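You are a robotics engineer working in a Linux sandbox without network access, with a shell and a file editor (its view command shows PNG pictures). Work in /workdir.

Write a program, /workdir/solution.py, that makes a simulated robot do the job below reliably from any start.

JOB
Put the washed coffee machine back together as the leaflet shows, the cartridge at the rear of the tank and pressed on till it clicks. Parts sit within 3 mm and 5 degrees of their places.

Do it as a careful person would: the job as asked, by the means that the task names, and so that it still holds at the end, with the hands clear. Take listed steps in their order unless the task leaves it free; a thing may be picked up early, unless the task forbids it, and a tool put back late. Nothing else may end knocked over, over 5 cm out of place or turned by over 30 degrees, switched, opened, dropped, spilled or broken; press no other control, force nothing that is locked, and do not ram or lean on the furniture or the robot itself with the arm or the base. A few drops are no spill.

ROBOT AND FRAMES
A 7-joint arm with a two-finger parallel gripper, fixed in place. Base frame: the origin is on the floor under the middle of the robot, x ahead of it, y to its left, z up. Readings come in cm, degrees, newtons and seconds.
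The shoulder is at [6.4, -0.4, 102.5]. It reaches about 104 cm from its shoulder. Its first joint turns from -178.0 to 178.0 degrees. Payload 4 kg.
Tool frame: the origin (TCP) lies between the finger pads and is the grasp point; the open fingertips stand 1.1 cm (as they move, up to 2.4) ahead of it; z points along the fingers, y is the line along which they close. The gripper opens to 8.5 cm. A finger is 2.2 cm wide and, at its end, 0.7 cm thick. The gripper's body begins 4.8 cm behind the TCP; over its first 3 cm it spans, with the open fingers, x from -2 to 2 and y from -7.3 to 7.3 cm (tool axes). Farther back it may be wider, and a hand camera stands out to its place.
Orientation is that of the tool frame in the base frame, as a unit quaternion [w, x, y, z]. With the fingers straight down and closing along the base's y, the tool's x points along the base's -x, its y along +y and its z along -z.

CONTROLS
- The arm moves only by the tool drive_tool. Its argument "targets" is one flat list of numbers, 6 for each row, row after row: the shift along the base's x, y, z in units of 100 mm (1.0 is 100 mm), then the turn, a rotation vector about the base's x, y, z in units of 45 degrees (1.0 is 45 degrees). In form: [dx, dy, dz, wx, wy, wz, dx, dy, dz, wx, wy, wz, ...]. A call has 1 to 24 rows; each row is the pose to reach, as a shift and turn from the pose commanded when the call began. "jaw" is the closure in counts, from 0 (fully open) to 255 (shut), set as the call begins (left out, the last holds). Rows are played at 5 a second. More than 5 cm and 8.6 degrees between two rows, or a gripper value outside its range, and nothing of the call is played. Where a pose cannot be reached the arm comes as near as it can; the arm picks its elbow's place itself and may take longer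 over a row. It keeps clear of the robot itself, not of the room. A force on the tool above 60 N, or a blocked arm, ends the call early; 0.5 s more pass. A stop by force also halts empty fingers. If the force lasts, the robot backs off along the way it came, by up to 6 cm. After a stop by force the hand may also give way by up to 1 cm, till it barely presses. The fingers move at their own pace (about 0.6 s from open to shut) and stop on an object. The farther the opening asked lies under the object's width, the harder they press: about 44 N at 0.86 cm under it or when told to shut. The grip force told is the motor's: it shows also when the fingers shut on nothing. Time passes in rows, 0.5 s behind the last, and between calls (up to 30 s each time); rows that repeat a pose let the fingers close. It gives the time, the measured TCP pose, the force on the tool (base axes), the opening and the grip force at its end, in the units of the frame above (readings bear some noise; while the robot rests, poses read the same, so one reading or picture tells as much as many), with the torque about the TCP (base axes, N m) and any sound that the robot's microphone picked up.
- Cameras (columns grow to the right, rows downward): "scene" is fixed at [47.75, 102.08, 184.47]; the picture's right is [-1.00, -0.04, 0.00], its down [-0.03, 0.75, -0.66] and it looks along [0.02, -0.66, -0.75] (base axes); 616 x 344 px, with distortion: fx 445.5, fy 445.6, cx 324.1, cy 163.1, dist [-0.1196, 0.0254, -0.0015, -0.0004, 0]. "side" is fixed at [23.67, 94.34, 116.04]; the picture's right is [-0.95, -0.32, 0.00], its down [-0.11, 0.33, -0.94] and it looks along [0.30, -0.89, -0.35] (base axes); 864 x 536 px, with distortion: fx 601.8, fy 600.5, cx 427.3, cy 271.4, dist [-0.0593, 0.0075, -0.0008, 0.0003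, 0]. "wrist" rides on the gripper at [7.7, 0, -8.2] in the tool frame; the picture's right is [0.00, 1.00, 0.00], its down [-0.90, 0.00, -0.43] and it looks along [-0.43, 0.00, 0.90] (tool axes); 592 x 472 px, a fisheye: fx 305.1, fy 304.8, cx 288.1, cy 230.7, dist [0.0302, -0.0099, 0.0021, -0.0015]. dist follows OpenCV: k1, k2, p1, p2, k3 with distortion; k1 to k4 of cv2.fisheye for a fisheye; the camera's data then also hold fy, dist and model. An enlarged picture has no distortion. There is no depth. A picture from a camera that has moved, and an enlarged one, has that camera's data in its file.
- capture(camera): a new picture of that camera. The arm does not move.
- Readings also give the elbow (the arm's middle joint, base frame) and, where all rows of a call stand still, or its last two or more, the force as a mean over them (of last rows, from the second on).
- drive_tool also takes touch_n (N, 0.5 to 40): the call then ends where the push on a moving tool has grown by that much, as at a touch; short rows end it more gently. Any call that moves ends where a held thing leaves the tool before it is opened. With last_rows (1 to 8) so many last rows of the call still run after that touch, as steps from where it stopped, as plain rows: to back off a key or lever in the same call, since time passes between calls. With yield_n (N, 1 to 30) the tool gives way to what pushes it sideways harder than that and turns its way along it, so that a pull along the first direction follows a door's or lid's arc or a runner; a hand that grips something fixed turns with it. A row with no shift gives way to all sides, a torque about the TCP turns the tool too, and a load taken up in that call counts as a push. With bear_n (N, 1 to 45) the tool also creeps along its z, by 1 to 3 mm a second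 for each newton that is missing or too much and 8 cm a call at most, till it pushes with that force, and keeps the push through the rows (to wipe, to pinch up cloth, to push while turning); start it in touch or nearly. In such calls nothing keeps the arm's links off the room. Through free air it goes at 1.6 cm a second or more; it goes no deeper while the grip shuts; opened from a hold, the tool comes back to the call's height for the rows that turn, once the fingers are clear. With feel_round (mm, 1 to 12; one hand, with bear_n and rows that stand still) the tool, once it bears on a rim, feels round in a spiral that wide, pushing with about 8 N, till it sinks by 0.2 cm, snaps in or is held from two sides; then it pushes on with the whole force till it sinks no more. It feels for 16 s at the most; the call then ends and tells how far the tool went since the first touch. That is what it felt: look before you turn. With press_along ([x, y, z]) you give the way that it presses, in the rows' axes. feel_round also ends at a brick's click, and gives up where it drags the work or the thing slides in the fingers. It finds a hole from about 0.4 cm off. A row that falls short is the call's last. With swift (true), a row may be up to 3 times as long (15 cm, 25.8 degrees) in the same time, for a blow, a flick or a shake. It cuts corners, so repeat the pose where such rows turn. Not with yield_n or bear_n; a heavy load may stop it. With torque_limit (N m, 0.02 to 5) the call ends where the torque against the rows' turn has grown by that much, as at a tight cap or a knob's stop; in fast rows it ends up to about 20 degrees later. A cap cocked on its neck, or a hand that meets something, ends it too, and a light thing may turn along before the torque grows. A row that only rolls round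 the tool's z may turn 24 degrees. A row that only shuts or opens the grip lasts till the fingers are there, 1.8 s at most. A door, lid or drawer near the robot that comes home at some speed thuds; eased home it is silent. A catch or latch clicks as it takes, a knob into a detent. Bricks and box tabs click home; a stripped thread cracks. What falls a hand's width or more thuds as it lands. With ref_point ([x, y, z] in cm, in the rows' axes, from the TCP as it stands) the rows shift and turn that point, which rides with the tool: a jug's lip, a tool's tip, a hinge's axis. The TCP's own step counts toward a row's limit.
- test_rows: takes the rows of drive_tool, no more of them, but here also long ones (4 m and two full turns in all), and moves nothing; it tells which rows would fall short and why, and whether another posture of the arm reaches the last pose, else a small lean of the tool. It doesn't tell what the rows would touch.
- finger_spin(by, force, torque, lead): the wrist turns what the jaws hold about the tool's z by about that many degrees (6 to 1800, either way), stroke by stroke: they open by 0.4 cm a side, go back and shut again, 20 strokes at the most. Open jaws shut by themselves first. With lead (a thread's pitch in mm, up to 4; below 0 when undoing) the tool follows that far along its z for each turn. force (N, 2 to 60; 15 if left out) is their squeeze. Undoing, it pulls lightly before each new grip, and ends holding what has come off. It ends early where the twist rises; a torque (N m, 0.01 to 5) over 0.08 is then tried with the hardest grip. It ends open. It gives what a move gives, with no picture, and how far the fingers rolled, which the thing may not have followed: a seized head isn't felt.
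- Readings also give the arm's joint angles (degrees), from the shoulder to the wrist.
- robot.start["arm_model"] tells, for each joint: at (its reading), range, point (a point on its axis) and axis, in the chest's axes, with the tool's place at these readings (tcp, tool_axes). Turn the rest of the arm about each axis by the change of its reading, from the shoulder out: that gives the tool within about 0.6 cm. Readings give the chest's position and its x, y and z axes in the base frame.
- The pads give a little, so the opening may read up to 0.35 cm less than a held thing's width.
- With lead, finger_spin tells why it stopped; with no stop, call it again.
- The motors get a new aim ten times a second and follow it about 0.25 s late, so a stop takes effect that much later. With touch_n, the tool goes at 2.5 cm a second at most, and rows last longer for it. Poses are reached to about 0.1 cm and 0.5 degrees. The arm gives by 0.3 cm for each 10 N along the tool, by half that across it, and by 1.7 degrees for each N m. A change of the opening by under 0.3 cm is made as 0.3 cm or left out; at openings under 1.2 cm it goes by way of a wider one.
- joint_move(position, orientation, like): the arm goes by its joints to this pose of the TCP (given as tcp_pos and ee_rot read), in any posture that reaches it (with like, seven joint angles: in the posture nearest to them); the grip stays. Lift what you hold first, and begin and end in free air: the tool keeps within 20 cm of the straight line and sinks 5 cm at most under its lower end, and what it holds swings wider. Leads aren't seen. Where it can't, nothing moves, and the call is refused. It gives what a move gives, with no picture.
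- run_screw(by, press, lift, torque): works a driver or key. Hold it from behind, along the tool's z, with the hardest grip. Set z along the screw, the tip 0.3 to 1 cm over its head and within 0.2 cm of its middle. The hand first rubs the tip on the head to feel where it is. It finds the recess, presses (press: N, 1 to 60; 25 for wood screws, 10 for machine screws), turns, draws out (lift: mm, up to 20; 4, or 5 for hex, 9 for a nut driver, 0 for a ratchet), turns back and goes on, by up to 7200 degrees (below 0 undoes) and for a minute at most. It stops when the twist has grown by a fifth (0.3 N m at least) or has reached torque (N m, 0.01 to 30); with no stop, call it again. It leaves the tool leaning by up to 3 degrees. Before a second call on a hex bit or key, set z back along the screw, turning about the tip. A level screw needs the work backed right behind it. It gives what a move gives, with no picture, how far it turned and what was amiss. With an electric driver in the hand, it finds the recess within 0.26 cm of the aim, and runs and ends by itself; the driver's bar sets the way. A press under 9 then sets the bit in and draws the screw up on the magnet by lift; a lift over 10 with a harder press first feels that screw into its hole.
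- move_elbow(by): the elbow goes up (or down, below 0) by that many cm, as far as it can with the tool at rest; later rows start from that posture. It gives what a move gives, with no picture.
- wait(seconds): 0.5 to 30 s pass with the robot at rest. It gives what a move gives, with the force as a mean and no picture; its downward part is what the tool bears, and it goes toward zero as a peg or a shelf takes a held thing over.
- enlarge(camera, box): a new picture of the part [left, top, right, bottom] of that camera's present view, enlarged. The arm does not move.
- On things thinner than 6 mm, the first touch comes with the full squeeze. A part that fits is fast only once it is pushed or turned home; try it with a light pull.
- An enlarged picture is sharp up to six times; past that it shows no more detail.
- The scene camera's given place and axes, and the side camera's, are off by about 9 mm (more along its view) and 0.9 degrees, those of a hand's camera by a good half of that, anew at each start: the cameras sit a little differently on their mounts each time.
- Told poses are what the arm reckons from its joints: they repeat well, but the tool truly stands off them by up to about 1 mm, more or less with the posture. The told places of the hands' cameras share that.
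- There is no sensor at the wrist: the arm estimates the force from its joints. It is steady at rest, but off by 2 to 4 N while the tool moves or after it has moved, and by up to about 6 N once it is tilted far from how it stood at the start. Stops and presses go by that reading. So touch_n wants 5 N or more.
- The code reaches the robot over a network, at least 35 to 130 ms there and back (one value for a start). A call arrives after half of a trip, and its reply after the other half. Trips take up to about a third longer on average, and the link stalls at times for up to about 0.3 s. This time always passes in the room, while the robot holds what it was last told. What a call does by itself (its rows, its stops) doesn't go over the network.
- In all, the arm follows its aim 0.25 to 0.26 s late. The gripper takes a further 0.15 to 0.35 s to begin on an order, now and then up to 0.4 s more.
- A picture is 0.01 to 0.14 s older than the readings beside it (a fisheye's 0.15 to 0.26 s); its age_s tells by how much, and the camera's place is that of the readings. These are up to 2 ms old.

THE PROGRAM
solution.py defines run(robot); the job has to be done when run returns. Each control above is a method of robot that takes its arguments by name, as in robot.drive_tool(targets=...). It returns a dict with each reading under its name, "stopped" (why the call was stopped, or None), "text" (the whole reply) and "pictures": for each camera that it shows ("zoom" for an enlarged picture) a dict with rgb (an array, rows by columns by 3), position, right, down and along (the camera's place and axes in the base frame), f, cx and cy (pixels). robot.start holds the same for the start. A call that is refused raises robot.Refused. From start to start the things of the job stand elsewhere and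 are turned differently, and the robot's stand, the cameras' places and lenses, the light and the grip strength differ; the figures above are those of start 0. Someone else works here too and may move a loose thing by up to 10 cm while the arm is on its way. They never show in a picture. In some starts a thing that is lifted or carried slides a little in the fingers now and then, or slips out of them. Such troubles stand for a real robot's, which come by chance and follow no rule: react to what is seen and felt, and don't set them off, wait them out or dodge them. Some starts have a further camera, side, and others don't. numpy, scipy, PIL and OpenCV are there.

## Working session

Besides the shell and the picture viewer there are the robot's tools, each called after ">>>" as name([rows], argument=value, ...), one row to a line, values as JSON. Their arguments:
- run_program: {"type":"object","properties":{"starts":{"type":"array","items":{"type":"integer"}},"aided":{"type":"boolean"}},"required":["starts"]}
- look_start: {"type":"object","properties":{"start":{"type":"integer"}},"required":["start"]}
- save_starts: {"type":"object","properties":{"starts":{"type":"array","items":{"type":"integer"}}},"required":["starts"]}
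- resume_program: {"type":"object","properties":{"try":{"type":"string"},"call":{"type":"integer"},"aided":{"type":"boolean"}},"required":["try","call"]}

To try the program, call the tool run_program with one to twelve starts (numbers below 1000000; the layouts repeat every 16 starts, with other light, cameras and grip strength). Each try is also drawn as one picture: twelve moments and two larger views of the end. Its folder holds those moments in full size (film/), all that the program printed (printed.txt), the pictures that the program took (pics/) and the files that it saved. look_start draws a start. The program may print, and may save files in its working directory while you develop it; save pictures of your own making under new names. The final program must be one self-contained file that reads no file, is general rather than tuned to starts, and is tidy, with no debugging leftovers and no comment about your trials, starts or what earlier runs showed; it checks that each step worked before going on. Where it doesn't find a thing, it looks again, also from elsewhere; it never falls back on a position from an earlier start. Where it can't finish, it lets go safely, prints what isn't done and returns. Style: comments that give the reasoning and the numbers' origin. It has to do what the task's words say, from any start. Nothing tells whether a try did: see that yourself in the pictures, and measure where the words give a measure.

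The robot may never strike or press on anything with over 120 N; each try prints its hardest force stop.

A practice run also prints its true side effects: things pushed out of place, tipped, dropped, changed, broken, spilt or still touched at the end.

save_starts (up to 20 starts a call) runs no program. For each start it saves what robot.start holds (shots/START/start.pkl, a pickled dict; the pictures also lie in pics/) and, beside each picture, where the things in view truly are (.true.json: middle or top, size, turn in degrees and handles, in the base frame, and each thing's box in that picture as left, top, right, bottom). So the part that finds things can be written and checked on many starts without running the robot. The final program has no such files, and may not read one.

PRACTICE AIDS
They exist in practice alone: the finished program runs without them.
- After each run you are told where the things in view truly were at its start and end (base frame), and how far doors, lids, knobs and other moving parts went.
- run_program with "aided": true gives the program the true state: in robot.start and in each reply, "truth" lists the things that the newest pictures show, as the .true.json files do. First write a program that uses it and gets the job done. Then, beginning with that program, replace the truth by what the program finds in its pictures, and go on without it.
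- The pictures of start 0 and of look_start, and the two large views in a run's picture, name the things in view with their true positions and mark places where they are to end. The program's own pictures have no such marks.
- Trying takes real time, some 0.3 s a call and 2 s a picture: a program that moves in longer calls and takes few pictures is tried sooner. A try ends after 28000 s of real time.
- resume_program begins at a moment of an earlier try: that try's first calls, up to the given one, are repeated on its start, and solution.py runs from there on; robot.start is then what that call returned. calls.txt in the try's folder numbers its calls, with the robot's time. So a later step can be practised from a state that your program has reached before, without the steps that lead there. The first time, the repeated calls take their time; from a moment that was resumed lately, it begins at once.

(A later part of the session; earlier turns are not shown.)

```bash
cd /workdir && cat src/d_arm.py src/e_scene.py
```

```text
from c_vision import *


# ----------------------------------------------------------------------------------------
# The arm.
# ----------------------------------------------------------------------------------------
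class Trouble(Exception):
    """A step didn't go as it should; the message says what was seen or felt."""


class Missing(Trouble):
    """A thing can't be found, so that trying again is of no use."""


class NoGrip(Trouble):
    """The hand can't get at a part as it lies, or can't bring it where it is to go."""


# Shoulder to elbow, elbow to wrist and wrist to TCP, from the robot's arm model.
UPPER_ARM, FOREARM, HAND = 42.08, 31.43, 30.95
# The wrist is kept 0.9 cm short of the stretched arm and 2 cm short of the folded one.
FARTHEST, NEAREST = 72.6, 26.5
# A row may take 5 cm and 8.6 degrees; a call 24 rows.
ROW_CM, ROW_DEGREES, ROWS = 4.0, 7.0, 24
FINGERS_DOWN = turn(X, 180)


def line(a, b, count=20):
    """Poses along the straight way from a to b."""
    spin = rotvec(b @ inv(a))
    return np.array([shift(a[:3, 3] + u * (b - a)[:3, 3]) @ twist(np.r_[0, 0, 0, u * spin]) @ shift(-a[:3, 3]) @ a
                     for u in np.linspace(0, 1, count)])


def paced(way, pace=ROW_CM):
    """Rows along a way of closely spaced poses. It starts and ends with a half step, so that
    corners aren't cut and a held part isn't jerked."""
    turns = Rotation.from_matrix(way[:, :3, :3])
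    lengths = np.maximum(np.linalg.norm(np.diff(way[:, :3, 3], axis=0), axis=1) / pace,
                         np.degrees((turns[1:] * turns[:-1].inv()).magnitude()) / ROW_DEGREES) + 1e-6
    gone = np.r_[0, np.cumsum(lengths)]
    count = int(np.ceil(gone[-1]))
    marks = np.r_[(np.arange(count) + 0.5) / count, 1] * gone[-1]
    rows = np.tile(np.eye(4), (len(marks), 1, 1))
    rows[:, :3, :3] = Slerp(gone, turns)(marks).as_matrix()
    rows[:, :3, 3] = np.column_stack([np.interp(marks, gone, way[:, k, 3]) for k in range(3)])
    return rows


def elbow_up(wrist):
    """For wrist points, from the shoulder: the elbow, the forearm's direction and the elbow's axis."""
    span = np.linalg.norm(wrist, axis=-1, keepdims=True)
    out = wrist / span
    side = unit(np.cross(Z, out))
    ahead = (UPPER_ARM ** 2 - FOREARM ** 2 + span ** 2) / (2 * span)
    elbow = ahead * out + np.sqrt(np.maximum(UPPER_ARM ** 2 - ahead ** 2, 0)) * np.cross(out, side)
    return elbow, unit(wrist - elbow), side


class Arm:
    """Moves the robot and keeps its latest readings."""

    def __init__(self, robot):
        self.robot = robot
        model, self.chest = robot.start['arm_model'], np.array(robot.start['chest position'])
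        self.joints = list(zip(self.chest + model['point'], unit(model['axis']), model['at']))
        self.first_pose = frame(self.chest + model['tcp'], *model['tool_axes'])
        self.shoulder = self.chest + [*model['point'][0][:2], model['point'][1][2]]
        self.clicks = 0
        self.note(robot.start)

    def note(self, reply):
        w, x, y, z = reply['ee_rot']
        self.pose = frame(reply['tcp_pos'], *Rotation.from_quat([x, y, z, w]).as_matrix().T)
        self.opening = float(np.clip(reply['gripper_width'], 0, FULL_OPENING))
        self.force = np.array(reply.get('mean force', reply['contact_force']), float)
        self.angles, self.stopped = np.array(reply['joint angles']), reply['stopped']
        self.clicks += any(word in str(reply.get('heard')) for word in ('snap', 'click'))

    # ------------------------------------------------------------------ reach
    def wrist(self, poses):
        return poses[..., :3, 3] - HAND * poses[..., :3, 2] - self.shoulder

    def posture(self, poses, like=0.0):
        """Tool poses as the arm has them with its elbow up: the wrist's bearing, radius and height
        from the shoulder, and its roll, bend and spin (the last three joints). The arm's limits
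        are plain bounds on these, so it can follow any straight line between two postures. Of
        the wrist's two ways to bend, it is the one whose roll is nearer to `like`."""
        x, z, wrist = poses[..., :3, 0], poses[..., :3, 2], self.wrist(poses)
        _, fore, side = elbow_up(wrist)
        hinge = unit(np.cross(fore, z))
        usual = side * np.cos(np.radians(like)) + np.cross(side, fore) * np.sin(np.radians(like))
        hinge = hinge * np.where(np.sum(hinge * usual, -1, keepdims=True) < 0, -1, 1)

        def angle(a, b, c):
            return np.degrees(np.arctan2(np.sum(a * b, -1), np.sum(a * c, -1)))

        return np.stack([angle(wrist, Y, X), np.linalg.norm(wrist[..., :2], axis=-1), wrist[..., 2],
                         angle(hinge, np.cross(side, fore), side), angle(z, np.cross(hinge, fore), fore),
                         angle(x, hinge, np.cross(z, hinge))], -1)

    def pose_of(self, posture):
        bearing, radius, height, roll, bend, spin = posture
        wrist = radius * radial(bearing) + height * Z
        _, fore, side = elbow_up(wrist)
        hinge = apply(turn(fore, -roll), side)
        z = apply(turn(hinge, bend), fore)
        x = apply(turn(z, -spin), np.cross(z, hinge))
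        return frame(self.shoulder + wrist + HAND * z, x, np.cross(z, x), z)

    def angles_for(self, pose, like=0.0):
        """The joint angles of a pose's posture."""
        bearing, _, _, roll, bend, spin = self.posture(pose, like)
        elbow, fore, _ = elbow_up(self.wrist(pose))
        return np.array([bearing, heading((elbow[2], elbow @ radial(bearing))), 0, angle_between(elbow, fore), roll, bend, spin])

    def forward(self, angles):
        """The tool's poses for rows of joint angles."""
        poses = np.eye(4)
        for (point, axis, at), column in zip(self.joints, angles.T):
            poses = poses @ shift(point) @ np.array([turn(axis, angle - at) for angle in column]) @ shift(-point)
        return poses @ self.first_pose

    def strain(self, poses):
        """What each tool pose costs the arm: 0 if it is easy, infinite if it is out of reach. The
        limits leave room, as the arm moves its elbow and that changes the wrist's angles."""
        _, radius, height, roll, bend, spin = np.moveaxis(self.posture(poses), -1, 0)
        span = np.hypot(radius, height)
        out = np.linalg.norm(poses[..., :2, 3] - self.shoulder[:2], axis=-1)
        cost = 0
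        for value, easy, limit in ((span, 67, FARTHEST), (span, 34, NEAREST), (bend, 100, 114), (bend, -25, -90),
                                   (np.abs(bend), 28, 14), (np.abs(roll), 50, 115), (np.abs(spin), 100, 155),
                                   (out, 28, 20), (radius, 28, 20)):
            share = np.maximum((value - easy) / (limit - easy), 0)
            cost = cost + np.where(share > 1, np.inf, 1.5 * share ** 2)
        return cost

    def rise(self, pose, by, plumb=False):
        """A way up from a pose. It draws in as far as the wrist needs to reach or, if `plumb`, leans the
        hand over the TCP for that. It leans out where the wrist would bend too far. Where the wrist would
        come straight, at which the arm swings its elbow round, it is kept as it is; the hand then swings
        up by half as much again."""
        if by <= 0:
            return pose[None]
        first = self.posture(pose)
        for stiff in (False, True):
            way = []
            for height in np.linspace(0, by / 1.5 if stiff else by, 8)[1:]:
                up = shift(0, 0, height) @ pose
                _, radius, level = self.posture(up)[:3]
                limits = np.sqrt(np.maximum(np.array([NEAREST + 1, FARTHEST - 0.2]) ** 2 - level ** 2, 20 ** 2))
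                inward = self.wrist(up) * [1, 1, 0] * (np.clip(radius, *limits) / radius - 1)
                lean = plumb * np.degrees(np.cross(inward, up[:3, 2]) / HAND)
                up = shift(self.shoulder + self.wrist(up) + inward) @ twist(np.r_[0, 0, 0, lean]) @ shift(
                    -up[:3, 3]) @ up @ shift(0, 0, HAND)
                way.append(np.minimum(self.posture(up, first[3]), [999, 999, 999, 999, 114, 999]))
            way = np.array(way)
            if stiff:
                way[:, 3:] = first[3:]
            if (np.min(way[:, 4] * np.sign(first[4])) > min(abs(first[4]), 24) - 1
                    and np.abs(way[:, 3] - first[3]).max() < 45 and np.abs(way[:, 5]).max() < 160):
                break
        return np.array([pose] + [self.pose_of(posture) for posture in way])

    # ------------------------------------------------------------------ moves
    def drive(self, **arguments):
        try:
            self.note(self.robot.drive_tool(**arguments))
        except self.robot.Refused as refusal:
            raise Trouble(f'a move was refused: {refusal}')

    def play(self, poses, **options):
        """Drives through the poses; tells whether it got to the last. Each call's rows count from
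        the measured pose, which takes out what the arm sags under a load."""
        poses = list(poses)
        while poses:
            rows = np.array([np.r_[pose[:3, 3] - self.pose[:3, 3], rotvec(pose @ inv(self.pose))]
                             for pose in poses[:ROWS]])
            # Far round, rotation vectors lie farther apart than the turns they stand for.
            too_far = np.linalg.norm(np.diff(rows[:, 3:], axis=0), axis=1) > 8.3
            count = 1 + np.argmax(too_far) if too_far.any() else len(rows)
            targets = (rows[:count] / np.repeat([10, 45], 3)).ravel().tolist()
            self.drive(targets=targets, **options)
            miss = inv(poses[count - 1]) @ self.pose
            if self.stopped or np.linalg.norm(miss[:3, 3]) > 0.8 or np.linalg.norm(rotvec(miss)) > 1.3:
                return False
            poses = poses[count:]
        return True

    def glide(self, pose, pace=2.0, **options):
        """Goes straight to a pose nearby and comes to rest there."""
        return self.play([*paced(line(self.pose, pose, 2), pace), pose], **options)

    def open_to(self, opening):
        """Sets the fingers and stands still till they are there (1.4 s, with their delay)."""
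        jaw = int(round(255 * np.clip(1 - opening / FULL_OPENING, 0, 1)))
        self.drive(targets=[0.0] * 6 * 5, jaw=jaw)

    def bear(self, force, **options):
        """Presses straight down with that force for 1.6 s."""
        self.drive(targets=[0.0] * 6 * 8, bear_n=force, press_along=[0, 0, -1], **options)

    def swing(self, angles, pose):
        """Goes by the joints, through rows of angles, to the pose that they end at. This is what
        keeps the elbow up. It is split up till joints that turn evenly keep within about a
        centimetre of that way, and so near each chord that the robot needs no detour."""
        way = self.forward(angles)
        ends = way[[0, -1], :3, 3]
        aside = np.linalg.norm(way[:, :3, 3] - np.linspace(*ends, len(way)), axis=1).max()
        even = self.forward(np.linspace(*angles[[0, -1]], len(way)))
        bent = np.linalg.norm((even - way)[:, :3] * [8, 8, 8, 1], axis=(1, 2)).max() > 1.2
        if len(way) > 4 and (bent or aside > 14 or way[:, 2, 3].min() < ends[:, 2].min() - 3):
            half = len(way) // 2
            return self.swing(angles[:half + 1], way[half]) and self.swing(angles[half:], pose)
        try:
            self.note(self.robot.joint_move(position=pose[:3, 3].tolist(), like=angles[-1].tolist(),
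                                            orientation=np.roll(Rotation.from_matrix(pose[:3, :3]).as_quat(), 1).tolist()))
        except self.robot.Refused:
            return self.play(paced(np.array([self.pose, *way[1:-1], pose])))
        return not self.stopped
from d_arm import *


# ----------------------------------------------------------------------------------------
# Where things are, and ways between them.
# ----------------------------------------------------------------------------------------
def placed(poses, balls):
    """Balls given in a frame, for each of that frame's poses."""
    centres = balls[..., :3] @ np.swapaxes(poses[..., :3, :3], -1, -2) + poses[..., None, :3, 3]
    return np.concatenate([centres, np.broadcast_to(balls[..., 3:], (*centres.shape[:-1], 1))], -1)


def gaps_to(model, pose, balls, most):
    """How far each ball is from a thing; no more is told than `most`."""
    gaps = np.full(balls.shape[:-1], float(most))
    local = apply(inv(pose), balls[..., :3])
    outside = np.abs(local - model.middle) - model.half
    near = np.maximum(np.maximum(outside[..., 0], outside[..., 1]), outside[..., 2]) - balls[..., 3] < most
    gaps[near] = np.minimum(model.distance(local[near]) - balls[..., 3][near], most)
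    return gaps


class Scene:
    """The table and the poses of the things on it. A part in the hand is not among them.
    `bases` tells for parts in the machine or the block which of the two they are in.
    `perched` names parts that lie anyhow on other things, and `failed` holds tool poses at which
    something went wrong."""

    def __init__(self, table):
        self.table, self.poses, self.bases, self.perched, self.failed = table, {}, {}, set(), []

    @property
    def height(self):
        return self.table[2, 3]

    def group(self, name):
        """A thing and the parts that are in it."""
        return [name] + [part for part, base in self.bases.items() if base == name]

    def bodies(self, names=None, without=()):
        return [(PARTS[name].model, self.poses[name]) for name in (self.poses if names is None else names)
                if name not in without]

    def move(self, name, motion):
        for part in self.group(name):
            self.poses[part] = motion @ self.poses[part]

    def remove(self, name):
        self.bases.pop(name, None)
        self.perched.discard(name)
        return self.poses.pop(name, None)

    def too_low(self, balls, least):
        """How much each set of balls lacks to be over the height `least`, and over all things within
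        10 cm: so far each may have been moved since it was seen. The leaflet stands out of the way."""
        safe = np.full(balls.shape[:-1], least)
        for model, pose in self.bodies(without=['leaflet']):
            top = apply(pose, model.points)[:, 2].max() + 1
            if top > least:
                level = balls[..., :3] * [1, 1, 0] + apply(pose, model.middle) * Z
                outside = np.maximum(np.abs(apply(inv(pose), level) - model.middle) - model.half, 0)
                safe = np.where(np.linalg.norm(outside, axis=-1) < 10 + balls[..., 3], np.maximum(safe, top), safe)
        return np.max(safe - balls @ [0, 0, 1, -1], -1, initial=0)

    def clearance(self, balls, without=(), most=3.0, table_spare=0.0):
        """The least gap of each set of balls to the table, the room and the things. Walls and a
        counter stand just past the table's ends and back."""
        if not balls.size:
            return np.zeros(balls.shape[:-2])
        x, y, z = np.moveaxis(apply(inv(self.table), balls[..., :3]), -1, 0)
        room = np.minimum(TABLE_HALF[0] - np.abs(x), TABLE_HALF[1] - y) - balls[..., 3]
        gaps = np.minimum(room, (z - balls[..., 3]) * (1 + table_spare))
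        flat = balls.reshape(-1, 4)
        low, high = (flat[:, :3] - flat[:, 3:]).min(0), (flat[:, :3] + flat[:, 3:]).max(0)
        for model, pose in self.bodies(without=without):
            middle = apply(pose, model.middle)
            if np.linalg.norm(middle - np.clip(middle, low, high)) < model.reach + most:
                gaps = np.minimum(gaps, gaps_to(model, pose, balls, most))
        return np.minimum(gaps.min(-1), most)


def shunning(poses, failed):
    """An added cost for tool poses within 2 cm and 15 degrees of ones that led to trouble."""
    return sum(2.0 * ((np.linalg.norm(poses[:, :3, 3] - pose[:3, 3], axis=1) < 2)
                      & (np.sum(poses[:, :3, :3] * pose[:3, :3], (1, 2)) > 1 + 2 * np.cos(np.radians(15))))
               for pose in failed)


def arm_balls(arm, poses, balls):
    """The hand's balls at each pose, and the forearm's, which may pass low over the machine."""
    wrist = arm.wrist(poses)[..., None, :]
    forearm = arm.shoulder + wrist + np.array([[0.2], [0.4], [0.6]]) * (elbow_up(wrist)[0] - wrist)
    forearm = np.concatenate([forearm, np.full((*forearm.shape[:-1], 1), 5.0)], -1)
    return np.concatenate([placed(poses, balls), forearm], -2)


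def swing_angles(arm, scene, first, last, kind):
    """Rows of joint angles from first to last, or None if the arm can't go that way. Joints that
    turn evenly take the hand round an 'arc'. 'straight' keeps the TCP on the chord of that;
    'round' is for a hand that swings out too far near an end of the table, and does it over the middle."""
    between = (first + last) / 2
    if kind == 'round':
        between[0] = heading(scene.table[:3, 3] - arm.shoulder)
    angles = np.concatenate([np.linspace(first, between, 21), np.linspace(between, last, 21)[1:]])
    if kind == 'straight':
        poses = arm.forward(angles)
        poses[:, :3, 3] = np.linspace(*poses[[0, -1], :3, 3], len(poses))
        for row in range(1, len(poses) - 1):
            angles[row] = arm.angles_for(poses[row], angles[row - 1, 4])
        span = np.linalg.norm(arm.wrist(poses), axis=1)
        if (np.abs(np.diff(angles, axis=0)).max() > 15 or np.any(np.abs(angles[:, 4:]) > (130, 116, 170))
                or span.max() > FARTHEST + 0.4 or span.min() < NEAREST):
            return None
    return angles


def route(arm, scene, goal, hands, least, may_rise=True, carrying=False, in_stages=False):
    """A way up, joint angles that swing over, and a way down to a pose. `hands` are the hand's
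    balls as its fingers move, which they do before it goes down. It is the lowest route that keeps
    2.5 cm from everything, or as near to that as its ends allow, and that over a distance is
    nowhere too low. `in_stages` it may be only the first stretch of a lower route, with no way
    down. None if no route is free."""
    ends, held = np.array([arm.pose, goal]), [hands[0], hands[0], np.concatenate(hands), hands[-1]]
    lowest = [np.min(placed(pose, balls) @ [0, 0, 1, -1]) for pose, balls in zip(ends, held[1:])]
    lowest[0] = lowest[0] if may_rise else np.inf
    near = np.linalg.norm((goal - arm.pose)[:2, 3]) < 6 and np.linalg.norm(rotvec(goal @ inv(arm.pose))) < 30
    heights = [0] * bool(near) + list(np.arange(least + 1.5, scene.height + 52, 3))
    kinds = [('straight', False, 0)] * bool(carrying) + [
        (kind, plumb, worse + 0.2 * bool(carrying)) for kind, plumb, worse in (('arc', False, 0), ('arc', True, 0.3), ('round', False, 0.5))]
    best, stage = (-np.inf, None, 0), None
    for (kind, plumb, worse), height in itertools.product(kinds, heights):
        if best[0] > -0.15 - worse:
            break
        up, down = (arm.rise(pose, height - low if height - low > 0.7 else 0, plumb) for pose, low in zip(ends, lowest))
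        angles = swing_angles(arm, scene, arm.angles if len(up) == 1 else arm.angles_for(up[-1], arm.angles[4]),
                              arm.angles_for(down[-1], arm.posture(goal)[3]), kind)
        if angles is None:
            continue
        over = arm.forward(angles)
        legs = [np.concatenate([leg[:1], paced(leg, 2.0)]) if len(leg) > 1 else leg for leg in (up, over, down[-1:], down[::-1])]
        around = [arm_balls(arm, leg, balls) for leg, balls in zip(legs, held)]
        gaps = np.concatenate([scene.clearance(leg) for leg in around])
        gone = np.linalg.norm(np.concatenate(legs)[:, None, :3, 3] - ends[:, :3, 3], axis=-1)
        spare = gaps - np.minimum(2.5, np.min(gaps[[0, -1]] + 0.1 * gone, 1))
        if not near:
            spare[len(legs[0]):-len(legs[3])] -= 0.1 * np.concatenate([scene.too_low(leg, least) for leg in around[1:3]])
        if gaps.min() > min(0.3, gaps[0], gaps[-1]) - 0.1 and spare.min() - worse > best[0] + 0.02:
            best = (spare.min() - worse, (up, angles, down[::-1]), height)
        last_free = np.argmax(spare < -0.1) - 1 - len(legs[0])
        if in_stages and kind == 'straight' and not stage and 0 < last_free < len(legs[1]):
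            end = legs[1][last_free]
            if np.linalg.norm((end - up[-1])[:2, 3]) > 6 and np.isfinite(arm.strain(end)):
                stage = ((up, angles[:1 + np.linalg.norm(over - end, axis=(1, 2)).argmin()], None), height)
    return stage[0] if stage and stage[1] < best[2] - 4 else best[1]


@functools.lru_cache(maxsize=None)
def sight_frames():
    """Frames whose z looks down at the origin, up to 50 degrees off the vertical, rolled all round."""
    return np.array([turn(radial(side), slant) @ turn(Z, roll) @ FINGERS_DOWN
                     for slant in range(0, 51, 10) for side in range(0, 360 if slant else 1, 30)
                     for roll in range(0, 360, 20)])


def viewpoints(arm, scene, camera, target, distance, balls):
    """Tool poses that put the target 14 degrees above the middle of the wrist picture, clear of
    the fingers, with their costs and their lines of sight."""
    sights = sight_frames()
    poses = shift(target) @ sights @ shift(0, 0, -distance) @ turn(X, -14) @ inv(camera.on_tool)
    cost = arm.strain(poses) + np.abs(arm.posture(poses)[:, 5]) / 200 + shunning(poses, scene.failed)
    fit_for_it = np.isfinite(cost)
    poses, cost, sights = poses[fit_for_it], cost[fit_for_it], sights[fit_for_it]
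    clear = scene.clearance(arm_balls(arm, poses, balls), most=4) >= 4
    return poses[clear], cost[clear], sights[clear, :3, 2]
```

```bash
cd /workdir && cat dev/t_p1115.py; cat dev/ed.py; cat src/b_parts.py
```

```text
from t_lineup import *
d=pickle.load(open('/workdir/runs/028_start1115/shots.pkl','rb'))
part=PARTS['pipe']; model=part.model
def V(ns):
    vs=[getview(d,n) for n in ns]; job=job_of(d,vs[-1][1]); views=[v for v,_,_ in vs]
    for v in views: v.camera=job.camera
    return job,views
true=shift(39.3,49.1,74.0)
ims=[]
for ns in ([151],[151,155,159],[168,171,174],[155],[159],[162],[168],[171],[174]):
    job,views=V(ns); job.scene.remove('pipe'); others=job.others('pipe')
    g=job.guess('pipe',shift(39.3,49.1,job.scene.height)); fit(views,[g],others,0.3)
    print(ns,'sup %.2f n %d col %.2f'%(g.support,g.count,colour_support(views,g.bodies[0],others)),g.pose[:3,3])
    if len(ns)==1:
        v=views[0]; pts,face=model.surface(300); seen=model.facing(apply(inv(g.pose),v.pose[:3,3]))[face]
        print('   tone',np.percentile(sample(v.tone,v.pixels(apply(g.pose,pts[seen]))[None])[0],[20,50,80],axis=0).T.round(3).tolist())
    else:
        for v in views: v.known,v.maps=others,{}
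        r=search(views,part,part.rests,true[:3,3],24,job.scene.table)
        print('   rank',[i for i,p in enumerate(r) if np.linalg.norm(apply(p,model.middle)-apply(true,model.middle))<1.5][:4],len(r))
job,views=V([195,198]); p=getview(d,198)[2]['poses'].get('pipe'); print(apply(inv(job.scene.table),apply(p,model.points)).round(1)[[0,-1]])
g=job.guess('pipe',p); fit(views,[g],job.others('pipe'),0.3); print(g.support,g.count,colour_support(views,g.bodies[0],job.others('pipe')))
sheet([draw(v,g.bodies) for v in views],2)
def sub(f,a,b,n=1):
    p='/workdir/src/'+f.removesuffix('.py')+'.py'; s=open(p).read(); assert s.count(a)==n,(f,a,s.count(a)); open(p,'w').write(s.replace(a,b))
def between(f,a,b,new):
    p='/workdir/src/'+f.removesuffix('.py')+'.py'; s=open(p).read(); i=s.index(a); j=s.index(b,i) if b else len(s); open(p,'w').write(s[:i]+new+s[j:])
from a_geometry import *


# ----------------------------------------------------------------------------------------
# The parts. All sizes were measured by laying these shapes over close-up pictures, to about
# half a millimetre. A part's z runs up from its underside as it sits in the machine. The
# machine's x runs from its tower to its hot plate; its front, with the switch, faces -y.
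# ----------------------------------------------------------------------------------------
class Site:
    """A place to grip: the point between the pads, the line along which they close and the
    width there. `cost` is what it is worse by than the part's best site. `headroom` (cm) is kept
    free over the pads, where something stands out that they would twist the part by."""

    def __init__(self, point, across, width, cost=0.0, headroom=0.0):
        self.point, self.across, self.width = np.array(point, float), unit(across), width
        self.cost, self.headroom = cost, headroom


class Part:
    """A model with what is needed to find, hold and fit it.

    downs:   roughly the directions (own axes) on which it can rest, the usual one first
    steady:  on how many of those it may be set down
    turns:   in how many turns about its z it is the same; 0 for a round part
    seat:    its place in the machine's frame
    carrier: the thing that it has to fit closely there
    guide:   a second thing that it has to fit, and that gives way to it
    depth:   how far it has to come straight down onto its seat
    rim:     how high over its seat it stops if it misses that
    fall:    how far it may slide by itself, if the hand has no room to go along
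    play:    how far it can shift (cm), lean and turn (degrees) in its seat
    mark:    for a part whose ends look much alike, the colour that tells them apart
    loose:   whether it has room to be centred in its carrier after it has gone in
    """

    def __init__(self, solids, hull=None, downs=(-Z,), steady=1, turns=1, seat=(0, 0, 0), carrier='machine',
                 guide=None, depth=0.0, rim=None, fall=0.0, play=(0.1, 1, 1.5), mark=None, loose=False, sites=()):
        self.model, self.turns, self.play, self.mark, self.sites = Model(solids, hull), turns, play, mark, sites
        self.seat, self.carrier, self.guide, self.steady, self.loose = shift(seat), carrier, guide, steady, loose
        self.depth, self.rim, self.fall = depth, rim or depth, fall
        self.rests = [self.rest(unit(down)) for down in downs]

    def rest(self, down):
        """Its pose on the face of its convex hull that is nearest to `down`."""
        normals = ConvexHull(self.model.points).equations[:, :3]
        down = normals[np.argmax(normals @ down)]
        axis = np.cross(down, -Z)
        return self.grounded(turn(unit(axis) if np.linalg.norm(axis) > 1e-6 else X, angle_between(down, -Z)))

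    def grounded(self, pose):
        """The part, turned as in that pose, centred on the origin with its lowest point at no height."""
        points = apply(pose, self.model.points)
        middle = (points.min(0) + points.max(0)) / 2
        return shift(-middle[0], -middle[1], -points[:, 2].min()) @ pose

    def likenesses(self):
        """The turns about its z that leave it the same; every 15 degrees for a round part."""
        return np.array([turn(Z, a) for a in np.linspace(0, 360, self.turns or 24, endpoint=False)])


def radial(angle):
    return turn(Z, angle)[:3, 0]


TOWER, POST, PLATE = shift(-8.5, 0, 0), shift(-3, 0, 0), shift(5, 0, 0)
SCOOP_SOCKET = shift(-2.2, -5.2, 0)
NOZZLE = 13.5 * X
BOWL = shift(0, 0, 7.7) @ turn(X, 90)
JUG_HANDLE = [(4.2, 0, 7.3), (6.6, 0, 7.31), (7.6, 0, 6.6), (7.69, 0, 5.5), (7.41, 0, 2.0)]
# The holes of the drying block. The tube's, once it is free, takes the scoop's handle with room to spare.
BLOCK_HOLES = {'pipe': shift(-7, 0, 0.4), 'tube': shift(0, 0, 0.4), 'scoop': shift(0, 0, 0.4)}
BLOCK_DEPTH = 2.8
# The leaflet is an A3 sheet that leans back, printed with five by three frames.
SHEET = shift(0, -7.5, 0.45) @ turn(X, 60)

PARTS = {
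    'machine': Part([
        Box(12.5, 7, (0.25, 2.65), 'dark', 0.45),
        Box(3.6, 6.2, (2.25, 11), 'steel', 0.4, TOWER),
        *walls(3.0, 5.6, (11, 11.88), 0.5, 'dark', 0.15, TOWER),
        Box((-4.9, -1.4), 2.4, (2.25, 14), 'dark', 0.2),
        Box(0.7, 1.5, (13.6, 17), 'steel', 0.2, POST),
        ring(4.75, 5.3, 2.65, 3.1, 'dark', PLATE),
        Lathe([(0.46, 2.65), (0.9, 2.65), (0.9, 5.55), (0.55, 5.55), (0.46, 5.46)], 'dark', SCOOP_SOCKET),
        Box((-10, -7.8), (-7.4, -6.9), (0.7, 1.7), 'red', 0.1)]),
    # Of the block's three holes, which differ in size, the middle one looks the same from both ends.
    'block': Part([
        Box(9.5, 3, (0, 0.42), 'white'), Box(9.5, 2, (0.3, 3.2), 'white'), rod(0.575, 3.1, 3.201, 'dark')], turns=2),
    'leaflet': Part(
        [Box((x - 4, x + 4), (y + 0.05, y + 8.67), (-0.1, 0), 'paper', 0, SHEET)
         for x in np.arange(-2, 3) * 8.1 for y in 0.75 + np.arange(3) * 8.72]
        + [Box(21, (0, 29.7), (-0.4, -0.05), 'paper', 0, SHEET)],
        hull=[Box(21, (-0.5, 29.7), (-1, 0.5), place=SHEET), Box(21, (0, 11), (0, 13))], downs=()),

    'tank': Part(
        [*walls(2.65, 5.25, (0, 10), 0.25, 'teal', 0.12), Box(2.7, 5.3, (0.01, 0.35), 'teal'),
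         Lathe([(0.65, 0.35), (1.05, 0.35), (1.05, 2.5), (0.8, 2.5), (0.65, 2.35)], 'dark'),
         rod(0.6, 0.35, 1.2, 'white', 0.12, shift(0, 3.2, 0))],
        downs=(-Z, X, -X, Y, -Y, Z), seat=(-8.5, 0, 11), depth=0.9, play=(0.1, 0, 1), mark='white',
        sites=[Site((0, 0, 9.2), X, 5.8)]
        + [Site((0, y, z), X, 5.8, 1.0) for y in (-3.5, 3.5) for z in (9.2, 5, 1.5)]
        + [Site((0, y, 9.2), Y, 0.25, 2.5) for y in (-5.375, 5.375)]
        + [Site((x, 0, 9.2), X, 0.25, 2.5) for x in (-2.775, 2.775)]),
    'cartridge': Part(
        [Lathe([(0, 0), (1.3, 0), (1.3, 4.87), (1.11, 5.06), (0, 5.06)], 'white'),
         Lathe([(0, 5.06), (0.65, 5.06), (0.65, 8.6), (0.55, 8.7), (0, 8.7)], 'blue')],
        downs=(X, -Z), steady=2, turns=0, seat=(-8.5, 3.2, 11.35), carrier='tank', depth=9.7, play=(0.03, 5, 0),
        sites=[Site((0, 0, 8.1), Y, 1.3), Site((0, 0, 6.8), Y, 1.3, 0.5),
               Site((0, 0, 4.2), Y, 2.6), Site((0, 0, 2.8), Y, 2.6)]),
    'pipe': Part(
        [rod(0.6, 0, 11.7, 'steel', 0.15)],
        downs=(X, -Z), turns=0, seat=(-8.5, 0, 11.35), carrier='tank', depth=9.7, rim=2.15, play=(0.05, 3, 0),
        sites=[Site((0, 0, 11), Y, 1.2), Site((0, 0, 8.5), Y, 1.2, 0.5), Site((0, 0, 6), Y, 1.2, 0.5)]),
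    'tank lid': Part(
        [Box(2.9, 5.5, (0.55, 0.83), 'dark'), Box(2.52, 5.13, (0, 0.55), 'dark'),
         ring(0.73, 1.0, 0.55, 0.831, 'dark')]
        + [Box(0.58, (s * 2.23, s * 4.58), (0.6, 2.44), 'dark', 0.16) for s in (-1, 1)],
        downs=(-Z, Z, (0.57, 0, 0.82)), turns=2, seat=(-8.5, 0, 20.45), carrier='tank', guide='pipe',
        depth=2.7, rim=0.55, play=(0.13, 0, 1.5), loose=True,
        sites=[Site((0, 3.4, 2.0), X, 1.16), Site((0, 3.4, 2.0), Y, 2.35, 1.0),
               Site((0, 3.5, 0.69), X, 5.8, 3.0), Site((2.3, 0, 0.41), Z, 0.83, 3.0)]),
    'jug': Part(
        [Lathe([(0, 0), (4.6, 0), (4.6, 5.16), (3.7, 7.15), (0, 7.15)], 'glass'),
         ring(3.63, 3.73, 7.19, 7.96, 'dark'), Box((3.7, 4.28), 0.58, (6.84, 7.87), 'dark')]
        + [rod(0.58, 0, np.linalg.norm(np.subtract(b, a)), 'dark', 0, along(a, b))
           for a, b in zip(JUG_HANDLE, JUG_HANDLE[1:])],
        downs=(-Z, Z, (0.52, 0.85, 0), (0.52, -0.85, 0)), seat=(5, 0, 2.65), depth=1.0, rim=0.45,
        play=(0.15, 0, 5),
        sites=[Site((0, 0, 7.65), radial(a), 7.46, abs(a - 90) / 100) for a in range(30, 151, 15)]
        + [Site((6.9, 0, 6.9), Y, 1.16, 3.0), Site((7.6, 0, 4), Y, 1.16, 3.0)]),
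    'jug lid': Part(
        [Lathe([(0.56, 0), (3.09, 0), (3.09, 0.75), (3.8, 0.75), (3.8, 1.1), (1.6, 1.1), (1.6, 2.2),
                (0.72, 2.2), (0.56, 2.04)], 'dark')],
        downs=(-Z, Z, (0.45, 0, 0.89)), turns=0, seat=(5, 0, 9.9), depth=0.8, play=(0.4, 0, 0),
        sites=[Site((0, 0, 1.9), Y, 3.2), Site((0, 0, 0.92), Y, 7.6, 3.0), Site((3.0, 0, 0.55), Z, 1.1, 3.0)]),
    'tube': Part(
        [rod(0.49, 0, 7.56, 'red', 0.1),
         Lathe([(0.39, 7.56), (1.1, 7.56), (1.1, 8.5), (0.7, 8.5), (0.39, 8.23)], 'red')],
        downs=((1, 0, -0.08), Z, -Z), turns=0, seat=(5, 0, 4.55), carrier='jug lid', depth=7.6, fall=1.0,
        loose=True,
        sites=[Site((0, 0, 8.3), Y, 2.2), Site((0, 0, 5.2), Y, 0.98, 0.5)]),
    'bracket': Part(
        [*walls(0.74, 1.55, (0, 2.78), 0.37, 'dark'), Box((1.1, 4.5), 1.57, (0, 0.79), 'dark'),
         Lathe([(3.11, 0), (4.3, 0), (4.3, 0.79), (3.23, 0.79), (3.11, 0.67)], 'dark', shift(8, 0, 0))],
        downs=(-Z, (0.18, 0, 1), (-0.3, 1, 0), (-0.3, -1, 0)), seat=(-3, 0, 14), depth=3.0,
        sites=[Site((0, 0, 2.1), Y, 3.84), Site((0, 0, 2.1), X, 2.22, 0.5), Site((2.6, 0, 0.55), Y, 3.14, 1.5)]
        + [Site((8, 0, 0.55) + 3.7 * radial(a), radial(a), 1.3, 3.0) for a in range(-135, 136, 45)]
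        + [Site((8, 0, 0.4) + 3.7 * radial(a), Z, 0.79, 3.0) for a in (-90, 0, 90)]),
    # The bracket sags by a degree on its post, so what it carries sits 0.13 cm low.
    'basket': Part(
        [Lathe([(0, 0), (2.79, 0), (3.02, 1.42), (3.73, 1.42), (4.51, 6), (4.21, 6), (3.46, 1.7),
                (2.7, 1.7), (2.7, 0.41), (0, 0.41)], 'brown')],
        downs=(-Z, Z, (1, 0, -0.17)), turns=0, seat=(5, 0, 13.27), carrier='bracket', depth=1.6,
        # Flat pads on the curved wall stand 0.15 cm wider than it is thick.
        sites=[Site((4.2, 0, 5.5), (0.986, 0, -0.168), 0.45), Site((0, 0, 0.8), Y, 5.85, 2.0)]),
    'mesh': Part(
        [Lathe([(0, 0), (2.2, 0), (3.54, 4.31), (3.7, 4.31), (3.7, 4.61), (3.45, 4.61), (2.1, 0.22),
                (0, 0.22)], 'gold'),
         rod(0.29, 0.2, 3.1, 'dark'), rod(0.7, 3.02, 4.72, 'dark', 0.1)],
        downs=(-Z, Z, (1, 0, -0.35)), turns=0, seat=(5, 0, 13.67), carrier='basket', depth=5.7, rim=1.3,
        play=(0.2, 1, 0), loose=True,
        sites=[Site((0, 0, 4.3), Y, 1.4), Site((0, 0, 4.46), Y, 7.4, 2.0),
               Site((3.35, 0, 4.2), (0.955, 0, -0.297), 0.5, 3.0), Site((0, 0, 0.4), Y, 5.0, 3.0)]),
    # It leans with the basket, so it is set 0.1 cm back: that brings its knob under the outlet's nozzle.
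    'basket lid': Part(
        [Lathe([(0.7, 0), (3.9, 0), (3.9, 0.59), (4.6, 0.59), (4.6, 0.8), (1.18, 0.88), (1.18, 3.7),
                (0.83, 3.7), (0.7, 3.57)], 'dark')],
        downs=(-Z, (0.64, 0, 0.77), Z), turns=0, seat=(4.9, 0, 18.68), depth=0.7, rim=0.6, play=(0.3, 1, 0),
        sites=[Site((0, 0, 3.1), Y, 2.36), Site((3.6, 0, 0.4), Z, 0.8, 3.0), Site((0, 0, 0), Y, 7.8, 3.0)]),
    # The scoop stands on the tip of its handle with the bowl open to the front.
    'scoop': Part(
        [rod(0.4, 0, 6.56, 'white', 0.1), Lathe([(0, -0.9), (1.1, -0.9), (1.6, 0.9), (0, 0.9)], 'white', BOWL)],
        downs=(-Y, Y, (1, 0.28, -0.16), (-1, 0.28, -0.16), -Z), steady=2, seat=(-2.2, -5.2, 2.65), depth=3.0,
        fall=2.0, play=(0.06, 3, 8),
        sites=[Site((0, 0, 8.75), Y, 1.8)]
        + [Site((0, 0, z), across, 0.8, 0.5 + (z < 3), 0.25) for z in (1.0, 2.0, 3.0, 3.8, 4.6) for across in (X, Y)]
        + [Site((0, 0, 4.4), radial(a), 0.8, 1.2, 0.25) for a in range(0, 180, 15)]),
    'outlet arm': Part(
        [Box((-1.1, 14.6), 1.1, (1.18, 2.4), 'steel', 0.32), ring(0.65, 1.07, 0, 1.18, 'dark'),
         Lathe([(0, 0), (0.52, 0), (0.52, 0.57), (1.06, 0.57), (1.06, 1.18), (0, 1.18)], 'red', shift(NOZZLE))],
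        downs=(-Z, Z, Y, -Y), seat=(-8.5, 0, 21.9), carrier='pipe', guide='basket lid', depth=1.3, mark='red',
        loose=True,
        sites=[Site((x, 0, 2.0), Y, 2.2, abs(x - 6.75) / 6) for x in (2.5, 6.75, 11)]
        + [Site((6.75, 0, 1.79), Z, 1.22, 1.0), Site((0, 0, 0.4), X, 2.14, 2.0)]
        + [Site((x, 0, 1.4), Y, 2.2, 2.0) for x in (2.5, 11)]),
}
# These two stand on feet and a prop that their models leave out.
PARTS['machine'].rests = PARTS['leaflet'].rests = [np.eye(4)]

# The leaflet's steps. Its last picture shows both the scoop and the outlet arm.
ORDER = ['tank', 'cartridge', 'pipe', 'tank lid', 'jug', 'jug lid', 'tube', 'bracket', 'basket', 'mesh',
         'basket lid', 'scoop', 'outlet arm']

# The table's top is 120 x 70 cm. Its frame lies in the middle of the top, y away from the robot.
TABLE_HALF = np.array([60.0, 35.0])
TABLE_HEIGHT = 74.0
TABLE_TOP = Model([Box(*TABLE_HALF, (-0.01, 0))])


# ----------------------------------------------------------------------------------------
# The hand, in the tool's frame: the gripper's linkage, its body, the camera and the wrist.
# ----------------------------------------------------------------------------------------
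FULL_OPENING = 8.5


def fingertip(opening):
    """How far the fingertips stand ahead of the TCP: they swing on links of 5.75 cm."""
    return np.sqrt(5.75 ** 2 - (opening / 2 - 0.57) ** 2) - 3.3


def hand_solids(opening):
    half, tip, share = opening / 2, fingertip(opening), opening / FULL_OPENING
    knuckle, heel = (half + 0.75, tip - 4.45), (half + 2.55, tip - 5.1)
    elbow = (5.55 + 0.9 * share, -6.4 - 2.4 * share)

    def link(a, b, length, width, thickness):
        place = shift(0, *np.add(a, b) / 2) @ turn(X, np.degrees(np.arctan2(a[0] - b[0], b[1] - a[1])))
        return Box(width, thickness, length / 2 + thickness, place=place)

    finger = [Box(1.1, (half, half + 0.7), (tip - 3.75, tip)),
              Box(1.1, (half + 0.4, half + 1.3), (tip - 4.2, tip - 0.65)),
              link(knuckle, heel, 1.9, 1.5, 0.65), link((1.32, -7.75), knuckle, 5.75, 1.95, 0.65),
              link(heel, elbow, 4.6, 1.5, 0.8), link(elbow, (3.06, -8.35), 3.2, 1.5, 0.9)]
    other = [Box(*box.half, place=turn(Z, 180) @ box.place) for box in finger]
    return finger + other + [Box(2.0, 2.2, (-8.9, -4.9)), Box((-5.3, -3), 1.6, (-12, -8)),
                             Box((3, 9.8), 1.3, (-11.6, -8.2)), Box((3, 7.7), 4.6, (-16.2, -13.6))]


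@functools.lru_cache(maxsize=None)
def finger_model(opening):
    """The fingers and the palm, which hide things from the wrist camera."""
    return Model(hand_solids(opening)[:12] + [Box(2.0, 2.6, (-8.9, -5.35))])


@functools.lru_cache(maxsize=None)
def hand_balls(opening):
    """Balls (x, y, z, radius) that fill the hand and the wrist, for quick tests against things."""
    half, tip = opening / 2, fingertip(opening)
    # Balls leave corners out, so those of the fingertips are added as points.
    balls = [(x, s * y, tip, 0) for x in (-1.1, 1.1) for y in (half + 0.1, half + 0.7) for s in (-1, 1)]
    for box in hand_solids(opening):
        radius = box.half.min()
        spans = [np.linspace(-h, h, 1 + int(np.ceil(h / radius - 1e-6))) for h in box.half - radius]
        centres = apply(box.place, np.stack(np.meshgrid(*spans), -1).reshape(-1, 3))
        # The larger bodies are known less exactly than the fingers and get some room to spare.
        balls += [(*centre, radius + 0.3 * (radius > 1)) for centre in centres]
    balls += [(0, 0, -11.2, 4.3)] + [(0, 0, z, 4.8) for z in np.arange(-14.5, -33, -4)]
    return np.array(balls)
```

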